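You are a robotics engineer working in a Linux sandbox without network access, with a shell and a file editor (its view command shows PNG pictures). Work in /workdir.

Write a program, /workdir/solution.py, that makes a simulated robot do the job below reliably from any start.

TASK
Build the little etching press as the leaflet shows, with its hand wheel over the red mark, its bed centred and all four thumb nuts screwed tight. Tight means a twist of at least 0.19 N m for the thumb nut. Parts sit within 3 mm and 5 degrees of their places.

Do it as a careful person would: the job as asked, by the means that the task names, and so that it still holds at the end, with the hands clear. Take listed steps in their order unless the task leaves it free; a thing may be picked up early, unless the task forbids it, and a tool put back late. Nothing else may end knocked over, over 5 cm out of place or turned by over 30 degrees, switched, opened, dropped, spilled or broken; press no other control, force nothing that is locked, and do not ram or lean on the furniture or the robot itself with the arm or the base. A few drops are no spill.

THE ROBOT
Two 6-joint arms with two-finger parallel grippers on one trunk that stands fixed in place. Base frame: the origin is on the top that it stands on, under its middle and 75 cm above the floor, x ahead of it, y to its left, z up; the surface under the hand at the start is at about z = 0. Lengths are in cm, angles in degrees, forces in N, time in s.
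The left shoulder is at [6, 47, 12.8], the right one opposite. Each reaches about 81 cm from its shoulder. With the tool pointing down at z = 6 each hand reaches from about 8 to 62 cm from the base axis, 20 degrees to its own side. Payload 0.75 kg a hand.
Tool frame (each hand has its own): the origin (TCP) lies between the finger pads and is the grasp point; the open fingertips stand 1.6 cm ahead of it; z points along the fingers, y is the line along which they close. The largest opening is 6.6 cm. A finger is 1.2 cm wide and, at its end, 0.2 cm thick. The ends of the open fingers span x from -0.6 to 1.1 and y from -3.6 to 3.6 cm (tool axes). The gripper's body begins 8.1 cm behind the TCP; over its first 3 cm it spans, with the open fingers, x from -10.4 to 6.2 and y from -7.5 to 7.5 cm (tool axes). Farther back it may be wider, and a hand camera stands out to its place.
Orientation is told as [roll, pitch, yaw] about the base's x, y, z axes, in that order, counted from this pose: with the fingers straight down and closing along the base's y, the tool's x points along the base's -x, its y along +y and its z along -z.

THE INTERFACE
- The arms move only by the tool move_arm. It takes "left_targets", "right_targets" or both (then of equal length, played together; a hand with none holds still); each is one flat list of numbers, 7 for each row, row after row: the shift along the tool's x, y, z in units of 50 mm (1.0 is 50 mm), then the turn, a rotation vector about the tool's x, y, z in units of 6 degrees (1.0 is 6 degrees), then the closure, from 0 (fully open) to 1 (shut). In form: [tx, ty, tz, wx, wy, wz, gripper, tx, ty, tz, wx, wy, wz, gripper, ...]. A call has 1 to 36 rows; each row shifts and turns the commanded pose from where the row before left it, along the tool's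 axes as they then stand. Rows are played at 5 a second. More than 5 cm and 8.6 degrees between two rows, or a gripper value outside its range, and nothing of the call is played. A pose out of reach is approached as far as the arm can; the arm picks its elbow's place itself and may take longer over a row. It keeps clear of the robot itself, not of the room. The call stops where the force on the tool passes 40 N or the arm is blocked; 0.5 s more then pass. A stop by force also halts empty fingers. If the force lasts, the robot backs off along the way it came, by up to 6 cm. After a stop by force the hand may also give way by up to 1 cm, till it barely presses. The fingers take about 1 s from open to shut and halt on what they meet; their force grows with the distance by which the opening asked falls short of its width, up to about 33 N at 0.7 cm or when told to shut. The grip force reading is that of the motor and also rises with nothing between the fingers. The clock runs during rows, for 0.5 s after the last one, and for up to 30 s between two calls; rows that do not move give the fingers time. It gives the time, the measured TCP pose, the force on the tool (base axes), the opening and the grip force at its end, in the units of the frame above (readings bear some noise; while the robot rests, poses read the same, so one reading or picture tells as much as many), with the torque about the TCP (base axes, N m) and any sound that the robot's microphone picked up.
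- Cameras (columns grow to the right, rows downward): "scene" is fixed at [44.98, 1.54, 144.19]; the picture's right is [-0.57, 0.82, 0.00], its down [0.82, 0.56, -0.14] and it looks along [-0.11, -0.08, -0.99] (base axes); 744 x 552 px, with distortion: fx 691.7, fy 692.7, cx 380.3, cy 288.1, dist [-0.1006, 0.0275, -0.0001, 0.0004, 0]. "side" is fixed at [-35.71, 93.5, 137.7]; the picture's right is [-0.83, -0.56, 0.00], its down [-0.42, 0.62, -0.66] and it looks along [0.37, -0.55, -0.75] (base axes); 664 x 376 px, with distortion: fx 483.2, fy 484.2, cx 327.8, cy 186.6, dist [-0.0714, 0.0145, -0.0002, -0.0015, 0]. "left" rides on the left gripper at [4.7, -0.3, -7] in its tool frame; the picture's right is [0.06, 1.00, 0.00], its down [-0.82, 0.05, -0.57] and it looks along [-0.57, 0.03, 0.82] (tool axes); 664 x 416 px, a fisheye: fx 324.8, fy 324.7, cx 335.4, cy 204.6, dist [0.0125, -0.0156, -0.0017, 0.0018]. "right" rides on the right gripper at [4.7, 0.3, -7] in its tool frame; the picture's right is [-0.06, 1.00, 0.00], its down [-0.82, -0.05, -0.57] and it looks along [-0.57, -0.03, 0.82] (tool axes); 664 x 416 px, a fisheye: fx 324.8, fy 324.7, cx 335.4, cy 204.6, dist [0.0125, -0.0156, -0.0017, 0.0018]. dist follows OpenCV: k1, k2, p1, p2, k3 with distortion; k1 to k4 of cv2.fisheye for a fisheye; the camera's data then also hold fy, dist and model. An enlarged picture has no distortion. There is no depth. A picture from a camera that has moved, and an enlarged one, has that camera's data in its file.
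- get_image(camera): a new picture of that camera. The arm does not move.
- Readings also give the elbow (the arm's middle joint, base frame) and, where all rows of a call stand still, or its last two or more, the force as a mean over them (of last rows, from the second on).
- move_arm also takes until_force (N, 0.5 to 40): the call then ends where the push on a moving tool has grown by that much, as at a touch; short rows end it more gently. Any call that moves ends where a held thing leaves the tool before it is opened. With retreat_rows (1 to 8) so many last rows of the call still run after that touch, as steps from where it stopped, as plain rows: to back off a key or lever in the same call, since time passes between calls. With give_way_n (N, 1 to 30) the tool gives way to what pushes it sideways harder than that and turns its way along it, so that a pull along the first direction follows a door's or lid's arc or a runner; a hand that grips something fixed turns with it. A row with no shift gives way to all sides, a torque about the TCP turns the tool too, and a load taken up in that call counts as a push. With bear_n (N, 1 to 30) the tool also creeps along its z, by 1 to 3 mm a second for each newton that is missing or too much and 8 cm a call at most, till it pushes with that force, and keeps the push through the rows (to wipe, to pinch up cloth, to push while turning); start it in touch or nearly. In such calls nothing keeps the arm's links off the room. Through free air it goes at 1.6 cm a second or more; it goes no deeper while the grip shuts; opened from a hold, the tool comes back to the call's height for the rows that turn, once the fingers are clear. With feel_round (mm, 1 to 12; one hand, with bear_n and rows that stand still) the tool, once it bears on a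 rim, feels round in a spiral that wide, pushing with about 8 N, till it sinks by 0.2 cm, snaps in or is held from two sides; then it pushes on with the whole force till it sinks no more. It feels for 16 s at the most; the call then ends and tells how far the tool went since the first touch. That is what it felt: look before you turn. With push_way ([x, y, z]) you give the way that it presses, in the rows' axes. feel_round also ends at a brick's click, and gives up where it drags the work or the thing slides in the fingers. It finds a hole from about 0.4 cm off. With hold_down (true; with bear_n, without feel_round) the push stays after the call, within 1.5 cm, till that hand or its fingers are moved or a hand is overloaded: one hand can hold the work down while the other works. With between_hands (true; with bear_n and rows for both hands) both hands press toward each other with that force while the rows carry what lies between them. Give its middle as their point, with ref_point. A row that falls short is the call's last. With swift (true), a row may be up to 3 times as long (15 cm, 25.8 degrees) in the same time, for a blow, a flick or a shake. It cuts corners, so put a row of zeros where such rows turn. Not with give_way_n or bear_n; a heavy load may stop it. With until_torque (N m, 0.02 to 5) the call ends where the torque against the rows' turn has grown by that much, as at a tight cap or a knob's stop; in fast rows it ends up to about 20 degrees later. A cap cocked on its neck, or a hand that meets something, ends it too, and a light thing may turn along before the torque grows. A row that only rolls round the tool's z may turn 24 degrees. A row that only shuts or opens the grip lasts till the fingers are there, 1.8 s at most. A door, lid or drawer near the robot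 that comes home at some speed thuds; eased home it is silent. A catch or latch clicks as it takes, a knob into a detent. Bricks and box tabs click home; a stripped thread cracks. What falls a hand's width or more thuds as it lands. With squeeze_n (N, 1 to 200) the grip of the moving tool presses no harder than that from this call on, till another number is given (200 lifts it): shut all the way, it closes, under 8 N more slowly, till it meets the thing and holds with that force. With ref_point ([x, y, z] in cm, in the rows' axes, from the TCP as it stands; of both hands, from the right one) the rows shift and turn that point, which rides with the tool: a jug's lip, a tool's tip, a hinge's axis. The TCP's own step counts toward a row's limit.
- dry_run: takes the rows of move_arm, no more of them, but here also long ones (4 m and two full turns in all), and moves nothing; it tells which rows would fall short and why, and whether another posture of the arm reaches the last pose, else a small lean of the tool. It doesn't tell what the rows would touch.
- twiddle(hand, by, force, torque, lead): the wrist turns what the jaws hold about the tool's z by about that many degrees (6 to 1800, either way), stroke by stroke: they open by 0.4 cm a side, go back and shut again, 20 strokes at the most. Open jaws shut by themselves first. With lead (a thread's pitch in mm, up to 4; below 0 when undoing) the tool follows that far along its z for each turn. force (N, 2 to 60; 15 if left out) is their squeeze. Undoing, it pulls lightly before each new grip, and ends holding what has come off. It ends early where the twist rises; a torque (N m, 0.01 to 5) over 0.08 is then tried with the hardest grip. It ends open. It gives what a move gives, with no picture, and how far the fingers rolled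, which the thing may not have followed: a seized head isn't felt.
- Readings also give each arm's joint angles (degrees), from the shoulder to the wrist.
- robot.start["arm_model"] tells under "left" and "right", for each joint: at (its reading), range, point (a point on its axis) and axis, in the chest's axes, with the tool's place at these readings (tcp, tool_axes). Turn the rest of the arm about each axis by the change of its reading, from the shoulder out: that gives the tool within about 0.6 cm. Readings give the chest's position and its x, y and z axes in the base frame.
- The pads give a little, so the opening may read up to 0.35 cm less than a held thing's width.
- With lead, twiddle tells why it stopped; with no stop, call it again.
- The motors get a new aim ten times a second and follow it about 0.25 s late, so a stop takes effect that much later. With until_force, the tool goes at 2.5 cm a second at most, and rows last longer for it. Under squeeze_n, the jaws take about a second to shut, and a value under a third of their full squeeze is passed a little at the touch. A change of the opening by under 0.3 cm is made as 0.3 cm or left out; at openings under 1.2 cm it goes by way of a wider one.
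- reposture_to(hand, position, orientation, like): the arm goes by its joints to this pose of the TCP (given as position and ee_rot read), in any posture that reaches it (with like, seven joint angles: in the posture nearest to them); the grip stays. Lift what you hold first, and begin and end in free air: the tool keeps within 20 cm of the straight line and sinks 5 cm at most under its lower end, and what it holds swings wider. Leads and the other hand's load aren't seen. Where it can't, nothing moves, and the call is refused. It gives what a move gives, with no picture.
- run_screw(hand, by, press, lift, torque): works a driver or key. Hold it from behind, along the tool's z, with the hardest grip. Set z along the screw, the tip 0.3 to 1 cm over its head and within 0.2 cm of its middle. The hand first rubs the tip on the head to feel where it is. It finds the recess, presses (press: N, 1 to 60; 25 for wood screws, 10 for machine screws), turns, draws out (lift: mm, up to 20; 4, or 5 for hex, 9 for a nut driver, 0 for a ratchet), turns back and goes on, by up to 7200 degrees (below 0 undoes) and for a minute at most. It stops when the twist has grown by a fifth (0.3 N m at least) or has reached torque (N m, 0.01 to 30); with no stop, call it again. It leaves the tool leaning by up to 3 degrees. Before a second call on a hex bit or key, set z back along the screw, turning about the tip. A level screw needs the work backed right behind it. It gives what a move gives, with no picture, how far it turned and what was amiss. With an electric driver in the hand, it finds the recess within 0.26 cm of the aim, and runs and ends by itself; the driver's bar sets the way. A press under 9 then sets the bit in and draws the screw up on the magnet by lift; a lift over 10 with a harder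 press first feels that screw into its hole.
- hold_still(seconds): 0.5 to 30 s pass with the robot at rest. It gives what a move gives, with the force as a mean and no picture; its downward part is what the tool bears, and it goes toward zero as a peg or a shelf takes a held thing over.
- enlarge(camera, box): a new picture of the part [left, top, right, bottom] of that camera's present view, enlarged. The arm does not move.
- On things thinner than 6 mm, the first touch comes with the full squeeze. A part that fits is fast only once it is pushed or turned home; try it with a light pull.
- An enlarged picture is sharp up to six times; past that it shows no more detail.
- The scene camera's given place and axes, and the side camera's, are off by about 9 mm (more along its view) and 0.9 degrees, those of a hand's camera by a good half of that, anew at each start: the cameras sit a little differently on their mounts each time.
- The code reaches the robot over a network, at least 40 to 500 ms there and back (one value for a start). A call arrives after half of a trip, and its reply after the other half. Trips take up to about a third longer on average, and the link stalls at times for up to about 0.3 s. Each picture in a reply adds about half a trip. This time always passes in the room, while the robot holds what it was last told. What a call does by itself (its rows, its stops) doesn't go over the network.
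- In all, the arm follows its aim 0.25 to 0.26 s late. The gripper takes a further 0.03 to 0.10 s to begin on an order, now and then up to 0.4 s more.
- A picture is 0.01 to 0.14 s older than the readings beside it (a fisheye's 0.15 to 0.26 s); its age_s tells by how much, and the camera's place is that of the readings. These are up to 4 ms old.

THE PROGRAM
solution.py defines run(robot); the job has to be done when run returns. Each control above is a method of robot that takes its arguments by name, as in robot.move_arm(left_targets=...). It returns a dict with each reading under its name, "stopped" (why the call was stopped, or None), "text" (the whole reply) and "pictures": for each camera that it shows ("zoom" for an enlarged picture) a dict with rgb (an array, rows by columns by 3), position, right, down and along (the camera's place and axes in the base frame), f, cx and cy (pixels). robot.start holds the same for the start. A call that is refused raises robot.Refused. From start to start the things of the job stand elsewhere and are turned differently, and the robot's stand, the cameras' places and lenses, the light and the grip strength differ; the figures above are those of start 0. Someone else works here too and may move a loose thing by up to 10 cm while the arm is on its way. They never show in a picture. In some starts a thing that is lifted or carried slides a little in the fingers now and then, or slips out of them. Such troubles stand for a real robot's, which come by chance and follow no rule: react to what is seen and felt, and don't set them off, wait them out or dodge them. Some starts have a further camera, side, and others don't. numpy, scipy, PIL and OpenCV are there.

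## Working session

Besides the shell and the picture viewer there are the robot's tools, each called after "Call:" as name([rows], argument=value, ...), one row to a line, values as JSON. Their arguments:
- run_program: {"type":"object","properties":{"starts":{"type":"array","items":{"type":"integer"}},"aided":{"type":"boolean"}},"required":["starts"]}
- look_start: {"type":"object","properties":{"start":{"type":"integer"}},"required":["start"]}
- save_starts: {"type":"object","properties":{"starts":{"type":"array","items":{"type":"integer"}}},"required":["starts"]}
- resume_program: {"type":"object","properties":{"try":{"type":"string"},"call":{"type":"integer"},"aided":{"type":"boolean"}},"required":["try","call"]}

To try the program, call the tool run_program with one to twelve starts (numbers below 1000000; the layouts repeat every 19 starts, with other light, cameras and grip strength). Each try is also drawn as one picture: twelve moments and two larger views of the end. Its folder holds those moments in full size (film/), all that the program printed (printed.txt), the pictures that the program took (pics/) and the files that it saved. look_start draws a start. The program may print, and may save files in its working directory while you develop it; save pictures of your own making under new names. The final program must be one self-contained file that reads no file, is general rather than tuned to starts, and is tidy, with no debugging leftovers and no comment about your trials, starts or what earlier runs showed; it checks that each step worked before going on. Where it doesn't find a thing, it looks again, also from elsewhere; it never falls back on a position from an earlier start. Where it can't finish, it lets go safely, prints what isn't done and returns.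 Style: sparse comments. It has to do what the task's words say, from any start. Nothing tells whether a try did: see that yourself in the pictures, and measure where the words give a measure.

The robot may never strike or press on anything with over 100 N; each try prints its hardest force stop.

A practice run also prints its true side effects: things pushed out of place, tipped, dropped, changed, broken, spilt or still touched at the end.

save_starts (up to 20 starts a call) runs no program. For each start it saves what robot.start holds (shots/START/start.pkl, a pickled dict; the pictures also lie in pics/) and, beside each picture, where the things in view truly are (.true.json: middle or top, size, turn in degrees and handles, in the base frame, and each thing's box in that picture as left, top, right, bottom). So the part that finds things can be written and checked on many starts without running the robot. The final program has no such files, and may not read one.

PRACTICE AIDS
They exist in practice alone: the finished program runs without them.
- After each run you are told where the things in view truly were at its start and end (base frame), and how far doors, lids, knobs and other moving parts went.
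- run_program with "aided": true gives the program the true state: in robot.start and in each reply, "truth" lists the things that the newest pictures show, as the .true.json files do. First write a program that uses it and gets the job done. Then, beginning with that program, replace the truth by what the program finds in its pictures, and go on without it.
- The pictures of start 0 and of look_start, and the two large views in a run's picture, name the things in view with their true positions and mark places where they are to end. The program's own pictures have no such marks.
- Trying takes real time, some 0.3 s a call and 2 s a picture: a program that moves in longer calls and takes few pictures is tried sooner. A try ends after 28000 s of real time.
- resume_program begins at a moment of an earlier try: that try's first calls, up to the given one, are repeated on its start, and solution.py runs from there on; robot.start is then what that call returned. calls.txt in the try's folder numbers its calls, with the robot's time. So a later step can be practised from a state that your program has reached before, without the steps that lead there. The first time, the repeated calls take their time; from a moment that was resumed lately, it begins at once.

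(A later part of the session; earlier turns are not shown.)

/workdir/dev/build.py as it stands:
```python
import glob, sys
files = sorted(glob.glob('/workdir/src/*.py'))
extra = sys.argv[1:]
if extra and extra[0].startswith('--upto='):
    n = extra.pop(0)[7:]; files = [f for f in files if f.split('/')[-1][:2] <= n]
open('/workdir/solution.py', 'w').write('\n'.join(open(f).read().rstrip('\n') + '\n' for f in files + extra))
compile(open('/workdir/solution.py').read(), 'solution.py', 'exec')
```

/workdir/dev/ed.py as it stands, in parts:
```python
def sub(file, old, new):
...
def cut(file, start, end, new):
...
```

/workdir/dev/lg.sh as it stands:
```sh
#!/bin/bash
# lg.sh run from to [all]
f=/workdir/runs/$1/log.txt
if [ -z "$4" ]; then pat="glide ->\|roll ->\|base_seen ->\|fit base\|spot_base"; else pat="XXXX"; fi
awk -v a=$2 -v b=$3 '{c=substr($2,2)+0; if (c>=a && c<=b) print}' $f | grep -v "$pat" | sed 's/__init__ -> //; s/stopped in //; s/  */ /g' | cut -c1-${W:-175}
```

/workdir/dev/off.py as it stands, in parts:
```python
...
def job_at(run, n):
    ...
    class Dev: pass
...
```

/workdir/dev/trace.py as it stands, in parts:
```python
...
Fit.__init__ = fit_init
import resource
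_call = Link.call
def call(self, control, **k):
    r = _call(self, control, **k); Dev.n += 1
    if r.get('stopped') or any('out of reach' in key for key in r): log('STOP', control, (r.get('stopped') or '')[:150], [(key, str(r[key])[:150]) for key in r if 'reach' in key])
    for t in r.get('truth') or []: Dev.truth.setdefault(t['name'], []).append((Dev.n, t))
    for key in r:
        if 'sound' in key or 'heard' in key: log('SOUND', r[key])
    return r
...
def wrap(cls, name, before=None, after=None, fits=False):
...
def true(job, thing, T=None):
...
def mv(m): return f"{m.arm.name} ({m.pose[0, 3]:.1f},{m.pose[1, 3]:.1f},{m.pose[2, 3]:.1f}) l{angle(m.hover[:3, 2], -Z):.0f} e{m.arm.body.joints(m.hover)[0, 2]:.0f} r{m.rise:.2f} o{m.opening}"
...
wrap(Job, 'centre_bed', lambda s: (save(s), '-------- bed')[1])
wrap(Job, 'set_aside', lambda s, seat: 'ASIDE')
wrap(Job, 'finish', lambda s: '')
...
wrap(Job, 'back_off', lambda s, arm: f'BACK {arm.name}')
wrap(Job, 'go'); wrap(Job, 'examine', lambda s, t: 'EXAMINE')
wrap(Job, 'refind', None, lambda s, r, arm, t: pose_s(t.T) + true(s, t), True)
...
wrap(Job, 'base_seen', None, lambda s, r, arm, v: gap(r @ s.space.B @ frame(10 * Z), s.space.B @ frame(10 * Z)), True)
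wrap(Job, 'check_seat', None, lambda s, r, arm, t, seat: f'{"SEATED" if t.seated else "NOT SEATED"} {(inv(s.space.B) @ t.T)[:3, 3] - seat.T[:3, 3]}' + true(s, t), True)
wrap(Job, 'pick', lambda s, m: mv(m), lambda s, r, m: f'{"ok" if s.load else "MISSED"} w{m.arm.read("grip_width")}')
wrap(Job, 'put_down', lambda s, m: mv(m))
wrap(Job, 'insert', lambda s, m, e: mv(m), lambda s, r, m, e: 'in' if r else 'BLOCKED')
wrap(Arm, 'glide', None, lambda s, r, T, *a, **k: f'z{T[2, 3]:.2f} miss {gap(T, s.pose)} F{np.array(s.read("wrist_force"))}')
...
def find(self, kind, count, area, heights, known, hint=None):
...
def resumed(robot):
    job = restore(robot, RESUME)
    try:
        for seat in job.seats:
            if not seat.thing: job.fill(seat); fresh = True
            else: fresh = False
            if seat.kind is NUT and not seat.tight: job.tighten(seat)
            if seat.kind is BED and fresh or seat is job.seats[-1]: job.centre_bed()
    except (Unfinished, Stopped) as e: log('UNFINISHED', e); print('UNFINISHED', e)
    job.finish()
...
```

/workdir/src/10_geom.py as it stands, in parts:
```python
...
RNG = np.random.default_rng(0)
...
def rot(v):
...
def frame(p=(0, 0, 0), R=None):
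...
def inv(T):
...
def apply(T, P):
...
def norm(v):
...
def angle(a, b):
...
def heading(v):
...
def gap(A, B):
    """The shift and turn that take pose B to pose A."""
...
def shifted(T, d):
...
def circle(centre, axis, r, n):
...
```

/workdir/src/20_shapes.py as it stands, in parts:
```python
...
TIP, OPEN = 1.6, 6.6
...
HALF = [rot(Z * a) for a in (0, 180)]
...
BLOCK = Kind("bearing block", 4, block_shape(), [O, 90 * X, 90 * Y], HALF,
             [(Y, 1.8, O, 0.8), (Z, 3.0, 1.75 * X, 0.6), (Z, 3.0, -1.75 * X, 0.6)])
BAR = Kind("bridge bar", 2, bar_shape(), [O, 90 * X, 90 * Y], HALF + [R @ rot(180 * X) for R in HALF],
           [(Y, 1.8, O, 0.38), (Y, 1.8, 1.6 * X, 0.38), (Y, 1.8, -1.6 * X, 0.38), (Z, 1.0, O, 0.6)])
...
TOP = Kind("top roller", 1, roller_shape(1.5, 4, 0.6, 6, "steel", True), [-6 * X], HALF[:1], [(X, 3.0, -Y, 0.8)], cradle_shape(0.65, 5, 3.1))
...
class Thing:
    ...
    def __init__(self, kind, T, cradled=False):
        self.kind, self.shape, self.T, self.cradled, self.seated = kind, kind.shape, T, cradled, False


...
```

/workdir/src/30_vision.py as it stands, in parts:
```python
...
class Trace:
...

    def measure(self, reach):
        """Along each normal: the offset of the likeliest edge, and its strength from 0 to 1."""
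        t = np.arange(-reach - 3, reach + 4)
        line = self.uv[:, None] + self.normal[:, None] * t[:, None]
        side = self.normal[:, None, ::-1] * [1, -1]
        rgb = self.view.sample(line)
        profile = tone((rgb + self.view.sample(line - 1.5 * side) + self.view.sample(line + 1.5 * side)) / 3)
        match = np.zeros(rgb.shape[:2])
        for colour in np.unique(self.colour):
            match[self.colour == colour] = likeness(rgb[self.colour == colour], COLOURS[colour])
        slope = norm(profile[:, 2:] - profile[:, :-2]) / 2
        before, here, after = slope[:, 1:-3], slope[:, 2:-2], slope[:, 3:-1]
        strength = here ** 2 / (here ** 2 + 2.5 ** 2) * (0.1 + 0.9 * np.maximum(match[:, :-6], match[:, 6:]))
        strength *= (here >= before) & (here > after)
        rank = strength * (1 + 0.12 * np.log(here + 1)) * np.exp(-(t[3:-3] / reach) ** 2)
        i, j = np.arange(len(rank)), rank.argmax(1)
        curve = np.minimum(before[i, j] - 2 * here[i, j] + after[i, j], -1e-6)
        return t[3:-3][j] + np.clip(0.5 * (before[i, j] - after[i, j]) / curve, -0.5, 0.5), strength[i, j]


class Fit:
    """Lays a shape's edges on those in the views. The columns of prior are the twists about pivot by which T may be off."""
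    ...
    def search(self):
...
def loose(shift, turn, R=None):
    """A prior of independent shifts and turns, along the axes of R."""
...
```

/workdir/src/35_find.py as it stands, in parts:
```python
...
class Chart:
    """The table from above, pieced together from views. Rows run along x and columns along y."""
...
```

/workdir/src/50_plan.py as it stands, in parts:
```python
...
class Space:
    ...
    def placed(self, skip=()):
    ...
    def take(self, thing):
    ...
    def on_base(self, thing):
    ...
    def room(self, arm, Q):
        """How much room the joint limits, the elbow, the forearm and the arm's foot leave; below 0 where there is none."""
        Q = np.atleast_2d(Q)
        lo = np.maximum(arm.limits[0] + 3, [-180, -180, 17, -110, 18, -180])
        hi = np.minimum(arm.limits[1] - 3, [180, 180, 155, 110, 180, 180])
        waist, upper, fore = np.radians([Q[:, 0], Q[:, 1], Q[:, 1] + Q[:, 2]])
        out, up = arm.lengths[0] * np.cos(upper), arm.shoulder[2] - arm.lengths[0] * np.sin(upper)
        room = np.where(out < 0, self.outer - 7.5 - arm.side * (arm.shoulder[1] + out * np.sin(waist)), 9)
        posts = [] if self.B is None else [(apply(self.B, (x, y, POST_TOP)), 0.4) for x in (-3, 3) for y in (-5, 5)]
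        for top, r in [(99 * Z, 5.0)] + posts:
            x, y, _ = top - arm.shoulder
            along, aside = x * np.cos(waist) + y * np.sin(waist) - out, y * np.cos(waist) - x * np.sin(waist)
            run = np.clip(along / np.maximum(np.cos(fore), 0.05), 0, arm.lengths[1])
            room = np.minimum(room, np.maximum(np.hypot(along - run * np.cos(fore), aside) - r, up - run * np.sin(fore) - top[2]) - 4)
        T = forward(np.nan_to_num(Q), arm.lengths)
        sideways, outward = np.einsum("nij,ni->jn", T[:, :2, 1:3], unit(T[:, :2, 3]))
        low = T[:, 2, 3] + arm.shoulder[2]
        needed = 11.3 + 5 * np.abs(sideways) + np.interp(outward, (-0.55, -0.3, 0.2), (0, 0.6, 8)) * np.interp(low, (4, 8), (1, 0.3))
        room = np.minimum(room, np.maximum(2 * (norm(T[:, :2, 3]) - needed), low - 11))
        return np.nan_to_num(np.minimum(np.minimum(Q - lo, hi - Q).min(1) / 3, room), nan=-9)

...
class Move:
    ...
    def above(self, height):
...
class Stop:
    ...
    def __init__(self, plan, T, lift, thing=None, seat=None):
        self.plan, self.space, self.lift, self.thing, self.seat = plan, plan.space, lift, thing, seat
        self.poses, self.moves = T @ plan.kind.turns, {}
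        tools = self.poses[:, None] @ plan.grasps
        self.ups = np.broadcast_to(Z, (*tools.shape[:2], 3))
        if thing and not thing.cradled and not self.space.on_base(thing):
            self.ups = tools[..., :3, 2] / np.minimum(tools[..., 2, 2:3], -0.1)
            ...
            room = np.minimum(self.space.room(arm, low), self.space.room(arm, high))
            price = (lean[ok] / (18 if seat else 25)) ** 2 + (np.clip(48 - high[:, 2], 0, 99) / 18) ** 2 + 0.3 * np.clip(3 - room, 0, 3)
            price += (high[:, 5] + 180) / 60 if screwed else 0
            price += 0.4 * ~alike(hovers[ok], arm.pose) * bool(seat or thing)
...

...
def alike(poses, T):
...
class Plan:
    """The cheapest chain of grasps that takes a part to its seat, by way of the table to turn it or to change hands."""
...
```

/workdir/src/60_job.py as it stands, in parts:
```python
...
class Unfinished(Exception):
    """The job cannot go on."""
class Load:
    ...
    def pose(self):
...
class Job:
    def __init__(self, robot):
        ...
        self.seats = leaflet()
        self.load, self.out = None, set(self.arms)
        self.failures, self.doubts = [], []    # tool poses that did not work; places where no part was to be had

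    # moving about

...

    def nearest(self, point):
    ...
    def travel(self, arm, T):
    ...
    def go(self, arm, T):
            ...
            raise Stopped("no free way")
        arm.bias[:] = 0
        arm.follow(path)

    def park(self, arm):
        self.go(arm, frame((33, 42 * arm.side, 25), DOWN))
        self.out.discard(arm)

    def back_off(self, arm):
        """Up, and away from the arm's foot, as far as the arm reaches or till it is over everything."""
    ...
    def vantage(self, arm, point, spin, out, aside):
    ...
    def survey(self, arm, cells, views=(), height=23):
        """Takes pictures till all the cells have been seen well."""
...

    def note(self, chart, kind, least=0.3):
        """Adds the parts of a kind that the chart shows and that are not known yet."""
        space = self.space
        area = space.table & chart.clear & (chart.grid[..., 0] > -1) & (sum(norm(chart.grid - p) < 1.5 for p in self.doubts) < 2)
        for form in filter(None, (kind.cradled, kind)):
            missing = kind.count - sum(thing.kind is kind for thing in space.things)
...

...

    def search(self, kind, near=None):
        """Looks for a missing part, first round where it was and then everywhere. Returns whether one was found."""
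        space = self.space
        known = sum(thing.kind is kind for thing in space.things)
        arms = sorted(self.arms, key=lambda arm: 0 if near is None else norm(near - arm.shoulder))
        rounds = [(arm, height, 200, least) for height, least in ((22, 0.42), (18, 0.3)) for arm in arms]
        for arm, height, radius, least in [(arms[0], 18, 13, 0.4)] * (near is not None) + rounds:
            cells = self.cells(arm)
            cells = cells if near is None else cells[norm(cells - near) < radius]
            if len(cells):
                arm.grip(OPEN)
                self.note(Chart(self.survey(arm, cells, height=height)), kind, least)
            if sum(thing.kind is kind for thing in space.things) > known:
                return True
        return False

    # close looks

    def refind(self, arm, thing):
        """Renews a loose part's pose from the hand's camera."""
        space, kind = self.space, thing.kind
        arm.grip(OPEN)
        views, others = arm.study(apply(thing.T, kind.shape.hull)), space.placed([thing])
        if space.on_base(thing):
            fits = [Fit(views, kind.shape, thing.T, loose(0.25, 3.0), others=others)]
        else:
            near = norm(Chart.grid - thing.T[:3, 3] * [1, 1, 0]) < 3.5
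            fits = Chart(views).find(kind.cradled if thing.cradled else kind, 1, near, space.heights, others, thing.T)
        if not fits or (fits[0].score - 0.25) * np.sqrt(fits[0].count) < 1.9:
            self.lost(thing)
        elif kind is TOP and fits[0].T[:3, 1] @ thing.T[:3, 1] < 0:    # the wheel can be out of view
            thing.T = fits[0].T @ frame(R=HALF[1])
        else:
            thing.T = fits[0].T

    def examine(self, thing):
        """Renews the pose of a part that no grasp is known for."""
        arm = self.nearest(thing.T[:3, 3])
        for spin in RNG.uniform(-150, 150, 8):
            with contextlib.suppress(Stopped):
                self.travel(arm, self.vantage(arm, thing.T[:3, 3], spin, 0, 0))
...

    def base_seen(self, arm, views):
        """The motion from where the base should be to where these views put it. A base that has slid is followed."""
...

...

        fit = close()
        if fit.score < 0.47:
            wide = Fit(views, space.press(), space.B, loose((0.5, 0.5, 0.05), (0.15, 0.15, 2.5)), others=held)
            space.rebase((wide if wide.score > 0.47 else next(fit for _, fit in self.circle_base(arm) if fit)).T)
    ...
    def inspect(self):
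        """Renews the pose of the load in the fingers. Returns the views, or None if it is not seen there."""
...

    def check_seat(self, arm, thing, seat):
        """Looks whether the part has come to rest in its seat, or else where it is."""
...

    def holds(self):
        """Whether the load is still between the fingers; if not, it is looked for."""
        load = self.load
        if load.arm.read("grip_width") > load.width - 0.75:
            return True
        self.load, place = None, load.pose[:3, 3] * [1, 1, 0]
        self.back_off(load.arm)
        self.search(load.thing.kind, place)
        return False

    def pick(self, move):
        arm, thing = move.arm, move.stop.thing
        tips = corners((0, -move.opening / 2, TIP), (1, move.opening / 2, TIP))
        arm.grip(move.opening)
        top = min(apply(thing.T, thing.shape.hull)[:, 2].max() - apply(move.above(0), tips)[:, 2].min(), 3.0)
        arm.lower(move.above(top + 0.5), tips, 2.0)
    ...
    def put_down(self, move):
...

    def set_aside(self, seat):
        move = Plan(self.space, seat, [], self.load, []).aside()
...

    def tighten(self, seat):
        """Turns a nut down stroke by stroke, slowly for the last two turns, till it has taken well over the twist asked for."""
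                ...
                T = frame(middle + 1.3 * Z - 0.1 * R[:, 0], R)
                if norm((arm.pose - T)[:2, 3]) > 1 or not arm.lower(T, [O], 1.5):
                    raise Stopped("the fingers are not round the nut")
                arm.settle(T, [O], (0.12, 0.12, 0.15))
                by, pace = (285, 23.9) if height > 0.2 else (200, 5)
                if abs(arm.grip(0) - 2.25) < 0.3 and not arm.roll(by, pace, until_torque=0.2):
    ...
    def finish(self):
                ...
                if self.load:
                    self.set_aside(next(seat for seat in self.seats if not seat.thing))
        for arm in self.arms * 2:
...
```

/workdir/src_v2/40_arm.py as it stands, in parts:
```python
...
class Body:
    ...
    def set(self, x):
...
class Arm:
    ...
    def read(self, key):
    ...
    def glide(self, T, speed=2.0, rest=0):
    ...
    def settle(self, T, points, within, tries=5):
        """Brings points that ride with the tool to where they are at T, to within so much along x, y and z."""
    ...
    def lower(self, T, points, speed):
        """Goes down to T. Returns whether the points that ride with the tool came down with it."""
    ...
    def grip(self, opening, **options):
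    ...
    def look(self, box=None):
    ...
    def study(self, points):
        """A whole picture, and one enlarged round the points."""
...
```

```bash
cd /workdir && rm -rf src_v3 && cp -r src src_v3 && python3 - <<'EOF'
exec(open('dev/ed.py').read())
sub('20_', "self.kind, self.shape, self.T, self.cradled, self.seated = kind, kind.shape, T, cradled, False",
    "self.kind, self.shape, self.T, self.cradled = kind, kind.shape, T, cradled\n        self.seated, self.misses = False, 0")
sub('50_', "needed = 11.3 + 5", "needed = 11.1 + 5")
sub('50_', """        self.poses, self.moves = T @ plan.kind.turns, {}
""", """        if thing and thing.kind.small and abs(T[2, 2]) > 0.98:    # near an arm's foot only a grasp square to the arm fits
            out = min((T[:3, 3] - arm.body.foot[:3, 3] for arm in self.space.arms), key=norm)
            T = T @ frame(R=rot(Z * heading(out @ T[:3, :3])))
        self.poses, self.moves = T @ plan.kind.turns, {}
""")
sub('50_', "+ 0.3 * np.clip(3 - room, 0, 3)\n", "+ np.interp(room, (0, 0.7, 3), (2, 0.7, 0))\n")

cut('60_', "        self.load, self.out = None, set(self.arms)", "    # moving about", """        self.seat, self.load, self.out = None, None, set(self.arms)
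        self.looked, self.fitted = None, None    # what was seen from where the hand now is; a part let go at its seat
        self.error = frame()    # from where the base should be to where it was seen from there
        self.failures, self.doubts = [], []    # tool poses that did not work; places where no part was to be had

""")
sub('60_', '''    def note(self, chart, kind, least=0.3):
        """Adds the parts of a kind that the chart shows and that are not known yet."""
        space = self.space
        area = space.table & chart.clear & (chart.grid[..., 0] > -1) & (sum(norm(chart.grid - p) < 1.5 for p in self.doubts) < 2)
''', '''    def note(self, chart, kind, least=0.3, area=True):
        """Adds the parts of a kind that the chart shows in the area and that are not known yet."""
        space = self.space
        area &= space.table & chart.clear & (chart.grid[..., 0] > -1) & (sum(norm(chart.grid - p) < 1.5 for p in self.doubts) < 2)
''')
cut('60_', "    def search(self, kind, near=None):", "    def base_seen(", '''    def search(self, kind, near=None):
        """Looks for a missing part, first round where it was and then everywhere. Returns whether one was found."""
        space = self.space
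        known = sum(thing.kind is kind for thing in space.things)
        middle = O if near is None else near
        arms = sorted(self.arms, key=lambda arm: norm(middle - arm.shoulder))
        rounds = [(arm, height, 200, least) for height, least in ((22, 0.42), (18, 0.33)) for arm in arms]
        for arm, height, radius, least in [(arms[0], 18, 14, 0.4)] * (near is not None) + rounds:
            cells = self.cells(arm)
            cells = cells[norm(cells - middle) < radius]
            if len(cells):
                arm.grip(OPEN)
                self.note(Chart(self.survey(arm, cells, height=height)), kind, least, norm(Chart.grid - middle) < radius + 4)
            if sum(thing.kind is kind for thing in space.things) > known:
                return True
        return False

    def lost(self, thing):
        self.space.take(thing)
        self.doubts.append(thing.T[:3, 3] * [1, 1, 0])
        self.search(thing.kind, self.doubts[-1])

    # close looks

    def sides(self, point):
        """Brings a hand's camera to one view of a point after another."""
        arm = self.nearest(point)
        for spin, out, aside in RNG.uniform((-150, -5, -15), (150, 20, 15), (12, 3)):
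            try:
                self.travel(arm, self.vantage(arm, point, spin, out, aside))
            except Stopped:
                self.back_off(arm)
            else:
                yield arm

    def refind(self, arm, thing):
        """Renews a loose part's pose from the hand's camera."""
        space, kind = self.space, thing.kind
        arm.grip(OPEN)
        views, others = arm.study(apply(thing.T, kind.shape.hull)), space.placed([thing])
        if space.on_base(thing):
            fits = [Fit(views, kind.shape, thing.T, loose(0.25, 3.0), others=others)]
        else:
            near = space.table & (norm(Chart.grid - thing.T[:3, 3] * [1, 1, 0]) < 3.5)
            fits = Chart(views).find(kind.cradled if thing.cradled else kind, 1, near, space.heights, others, thing.T)
        for fit in fits:
            if (fit.score - 0.25) * np.sqrt(fit.count) > (1.0 if norm((fit.T - thing.T)[:3, 3]) < 0.35 else 1.9):
                turned = kind is TOP and fit.T[:3, 1] @ thing.T[:3, 1] < 0    # the wheel can be out of view
                thing.T = fit.T @ frame(R=HALF[int(turned)])
                return
        if space.on_base(thing):
            self.fitted = thing
        else:
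            self.lost(thing)

''')
sub('60_', '''        if fit.score < 0.47:
            wide''', '''        if fit.score < 0.47 and fit.count > 30:
            wide''')
cut('60_', "    def check_seat(self, arm, thing, seat):", "    def measure(", '''    def check_seat(self):
        """Looks, from more sides if need be, whether the part has come to rest in its seat, or else where it is."""
        space, seat, thing, views = self.space, self.seat, self.fitted, []
        thing.T = space.B @ seat.T
        for i, arm in zip(range(3), itertools.chain(list(self.out), self.sides(thing.T[:3, 3]))):
            arm.grip(OPEN)
            views += arm.study(apply(thing.T, thing.shape.hull))
            error = self.base_seen(arm, views[-2:])
            for view in views[-2:]:
                view.T = inv(error) @ view.T
            others = space.placed([thing])
            best = Fit(views, thing.shape, thing.T, loose(seat.play, 0.7), others=others)
            if best.score < 0.6:
                rivals = [Fit(views, thing.shape, shifted(thing.T, rise * Z), loose((0.2, 0.2, 0.3), 4.0), others=others)
                          for rise in np.arange(0, seat.entry + 0.7, 0.6)]
                rivals = [fit for fit in rivals if fit.score > best.score + 0.07 and fit.T[2, 3] > best.T[2, 3] - 0.15]
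                best = max(rivals + [best], key=lambda fit: fit.score * fit.count / (fit.count + 12))
            if best.count > 30 and best.score > 0.45 - 0.05 * i and (np.abs(gap(inv(thing.T) @ best.T, frame())) <= seat.slack).all():
                self.fitted, thing.seated, seat.thing = None, True, thing
                return
        self.fitted, thing.T = None, best.T
        if best.score < 0.42:
            self.lost(thing)

''')
cut('60_', "    def holds(self):", "    def pick(", '''    def holds(self):
        """Whether the load is still between the fingers; if not, it is looked for."""
        load = self.load
        if load.arm.read("grip_width") > load.width - 0.75:
            return True
        self.load, load.thing.T = None, load.pose
        self.back_off(load.arm)
        if norm((self.space.B @ self.seat.T - load.thing.T)[:2, 3]) < 2:
            self.space.things.append(load.thing)
            self.fitted = load.thing
        else:
            self.search(load.thing.kind, load.thing.T[:3, 3] * [1, 1, 0])
        return False

''')
sub('60_', '''        arm.bias[:] = 0
        arm.glide(move.hover, 1.2)

    def release(''', '''        arm.bias[:] = 0
        arm.glide(move.hover, 1.2)
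        thing.misses = 0 if self.load else thing.misses + 1
        if thing.misses > 2:
            self.lost(thing)

    def release(''')
cut('60_', "    def set_aside(self, seat):", "    def tighten(", '''    def set_aside(self):
        move = Plan(self.space, self.seat, [], self.load, []).aside()
        self.travel(move.arm, move.hover)
        self.put_down(move)

    def insert(self, move):
        """Lines the load up over its seat, lowers it by steps and lets it go. Where it catches on the way, it is lifted and tried again."""
        arm, seat, shape = move.arm, self.seat, self.load.thing.shape
        low = apply(move.pose, shape.hull)[:, 2] < move.pose[2, 3] - 0.2
        points = apply(inv(move.tool), shape.hull[low] * [0.75, 0.75, 1])

        def at(height, aside=O):
            return shifted(self.error @ move.above(height), aside)

        steps = [*np.arange(seat.entry - 1, move.rise + 0.3, -2.0), move.rise]
        arm.lower(at(seat.entry + 0.35), points, 1.5)
        arm.settle(at(seat.entry + 0.35), points, (0.07, 0.07, 0.22), 12)
        if arm.lower(at(steps.pop(0)), points, 0.4):
            for aside in [O, O, *circle(O, Z, 0.08, 3)[0]]:
                while steps and arm.lower(at(steps[0], aside), points, 0.6):
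                    steps.pop(0)
                if not steps:
                    if seat.kind in (BLOCK, BAR):    # their play on the posts goes outward, away from the rollers' ends
                        arm.glide(at(move.rise, 0.035 * seat.T[1, 3] * self.space.B[:3, 1]))
                    self.fitted = self.load.thing
                    return self.release(move)
                arm.bias[:] = 0
                arm.glide(at((arm.pose - at(0))[2, 3] + 0.6), 0.8)
                arm.settle(at((arm.pose - at(0))[2, 3]), points, (0.07, 0.07, 0.3), 3)
        self.failures.append((arm, move.above(0)))
        arm.bias[:] = 0
        arm.glide(move.hover, 1.2)

    def approach(self, move):
        """Goes over a stop and looks at the part to be taken, or at the one in the hand."""
        arm = move.arm
        self.travel(arm, move.hover)
        self.looked = move.stop.thing or self.load
        if not self.load:
            self.refind(arm, self.looked)
        elif self.holds():
            views = self.inspect()
            self.error = self.base_seen(arm, views) if views and move.stop.seat else frame()
            self.load.thing.misses += not views
            if not views and self.load.thing.misses % 2:
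                self.set_aside()

    def step(self):
        """Does the next thing toward filling the seat."""
        space, seat = self.space, self.seat
        if self.load and not self.holds():
            return
        if self.fitted:
            return self.check_seat()
        things = [thing for thing in space.things if thing.kind is seat.kind and not thing.seated]
        if not self.load and not things:
            if len(self.doubts) > 7 or not self.search(seat.kind):
                raise Unfinished(f"no {seat.kind.name} was found that the fingers can take")
            return
        things = list(filter(space.on_base, things)) or things
        moves = Plan(space, seat, things, self.load, self.failures).moves
        if not moves and not self.load and self.looked is not things[0]:
            self.looked = things[0]
            return [self.refind(arm, things[0]) for arm in itertools.islice(self.sides(things[0].T[:3, 3]), 1)]
        awkward = not moves and not self.load and seat.kind.small
        if awkward:    # a small part can be taken from any side, as if it stood upright, and laid in the open
            things[0].T = frame(things[0].T[:3, 3])
            moves = Plan(space, seat, things, None, self.failures).moves
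        if not moves:
            return self.set_aside() if self.load else self.lost(things[0])
        move = moves[0]
        try:
            if self.looked is not (move.stop.thing or self.load) or not alike(move.hover, move.arm.pose):
                return self.approach(move)
            self.looked = None
            (self.pick if not self.load else self.insert if move.stop.seat else self.put_down)(move)
        except Stopped:
            self.failures.append((move.arm, move.above(0)))
            raise
        if self.load and awkward:
            self.set_aside()

    def fill(self, seat):
        """Brings a part to its seat, a step at a time, and plans anew after each look."""
        self.seat, self.failures, self.doubts = seat, [], []
        for _ in range(70):
            try:
                self.step()
            except Stopped:
                self.looked = None
                for arm in self.out:
                    self.back_off(arm)
            if seat.thing:
                return
            if len(self.doubts) > 9:
                break
        raise Unfinished(f"a {seat.kind.name} could not be put in its place")

''')
sub('60_', """                if norm((arm.pose - T)[:2, 3]) > 1 or not arm.lower(T, [O], 1.5):
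""", """                if norm((arm.pose - T)[:2, 3]) > 1 or (arm.pose - T)[2, 3] > 0.6 and not arm.lower(T, [O], 1.5):
""")
sub('60_', "(200, 5)", "(175, 5)")
sub('60_', "self.set_aside(next(seat for seat in self.seats if not seat.thing))", "self.set_aside()")

sub('trace', "wrap(Job, 'set_aside', lambda s, seat: 'ASIDE')", "wrap(Job, 'set_aside', lambda s: 'ASIDE')")
sub('trace', "wrap(Job, 'go'); wrap(Job, 'examine', lambda s, t: 'EXAMINE')", "wrap(Job, 'go'); wrap(Job, 'sides', lambda s, t: 'SIDES'); wrap(Job, 'release', lambda s, m: '')")
cut('trace', "wrap(Job, 'check_seat'", "wrap(Job, 'pick'", """wrap(Job, 'check_seat', lambda s: setattr(Dev, 'thing', s.fitted) or '', lambda s, r: f'{"SEATED" if Dev.thing.seated else "NOT SEATED"} {(inv(s.space.B) @ Dev.thing.T)[:3, 3] - s.seat.T[:3, 3]}' + true(s, Dev.thing), True)\n""")
sub('trace', "wrap(Job, 'insert', lambda s, m, e: mv(m), lambda s, r, m, e: 'in' if r else 'BLOCKED')", "wrap(Job, 'insert', lambda s, m: mv(m), lambda s, r, m: 'in' if s.fitted else 'BLOCKED')\nwrap(Arm, 'lower', None, lambda s, r, *a: 'ok' if r else 'CAUGHT')")
sub('trace', "    r = _call(self, control, **k); Dev.n += 1\n", "    if self.last['clock'] > LIMIT: raise SystemError('too long')\n    r = _call(self, control, **k); Dev.n += 1\n")
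sub('trace', "import resource\n", "import resource\nLIMIT = 2900\n")
sub('trace', "        for seat in job.seats:\n            if not seat.thing", "        for seat in job.seats:\n            job.seat = seat\n            if not seat.thing")
EOF
sed -i 's/glide ->\\|/glide ->\\|lower -> ok\\|/' dev/lg.sh; python3 dev/build.py dev/trace.py; python3 dev/t1.py 2>&1 | head -0; cat > dev/t4.py <<'EOF'
exec(open('/workdir/dev/off.py').read())
job = job_at('018_start6', 352); sp = job.space
seat = [s for s in job.seats if not s.thing][0]
things = [t for t in sp.things if t.kind is seat.kind and not t.seated]
for dy in (0.5, 0, -0.3, -0.6):
    T = things[0].T; things[0].T = shifted(T, dy * Y)
    p = Plan(sp, seat, things, None, [])
    print(dy, p.cost, *[f"| {m.arm.name[0]} ({m.pose[0, 3]:.0f},{m.pose[1, 3]:.0f}) l{angle(m.hover[:3, 2], -Z):.0f} r{m.rise:.2f}" for m in p.moves]); things[0].T = T
EOF
python3 dev/t4.py
```

```text
0.5 6.362074458736338 | r (7,-35) l27 r0.16 | r (37,4) l27 r0.60
0 8.117658469957329 | r (7,-35) l27 r0.16 | r (37,4) l27 r0.60
-0.3 12.378899170637567 | r (7,-36) l36 r0.19 | r (37,4) l36 r0.60
-0.6 inf
```

```bash
cd /workdir && python3 - <<'EOF'
exec(open('dev/ed.py').read())
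sub('60_', """        thing.misses = 0 if self.load else thing.misses + 1
        if thing.misses > 2:
""", """        thing.misses += not self.load
        if thing.misses > 2 and not self.load:
""")
EOF
python3 dev/build.py dev/trace.py; free -m | head -2
```

```text
               total        used        free      shared  buff/cache   available
Mem:            3984         412        3325          13         498        3572
```

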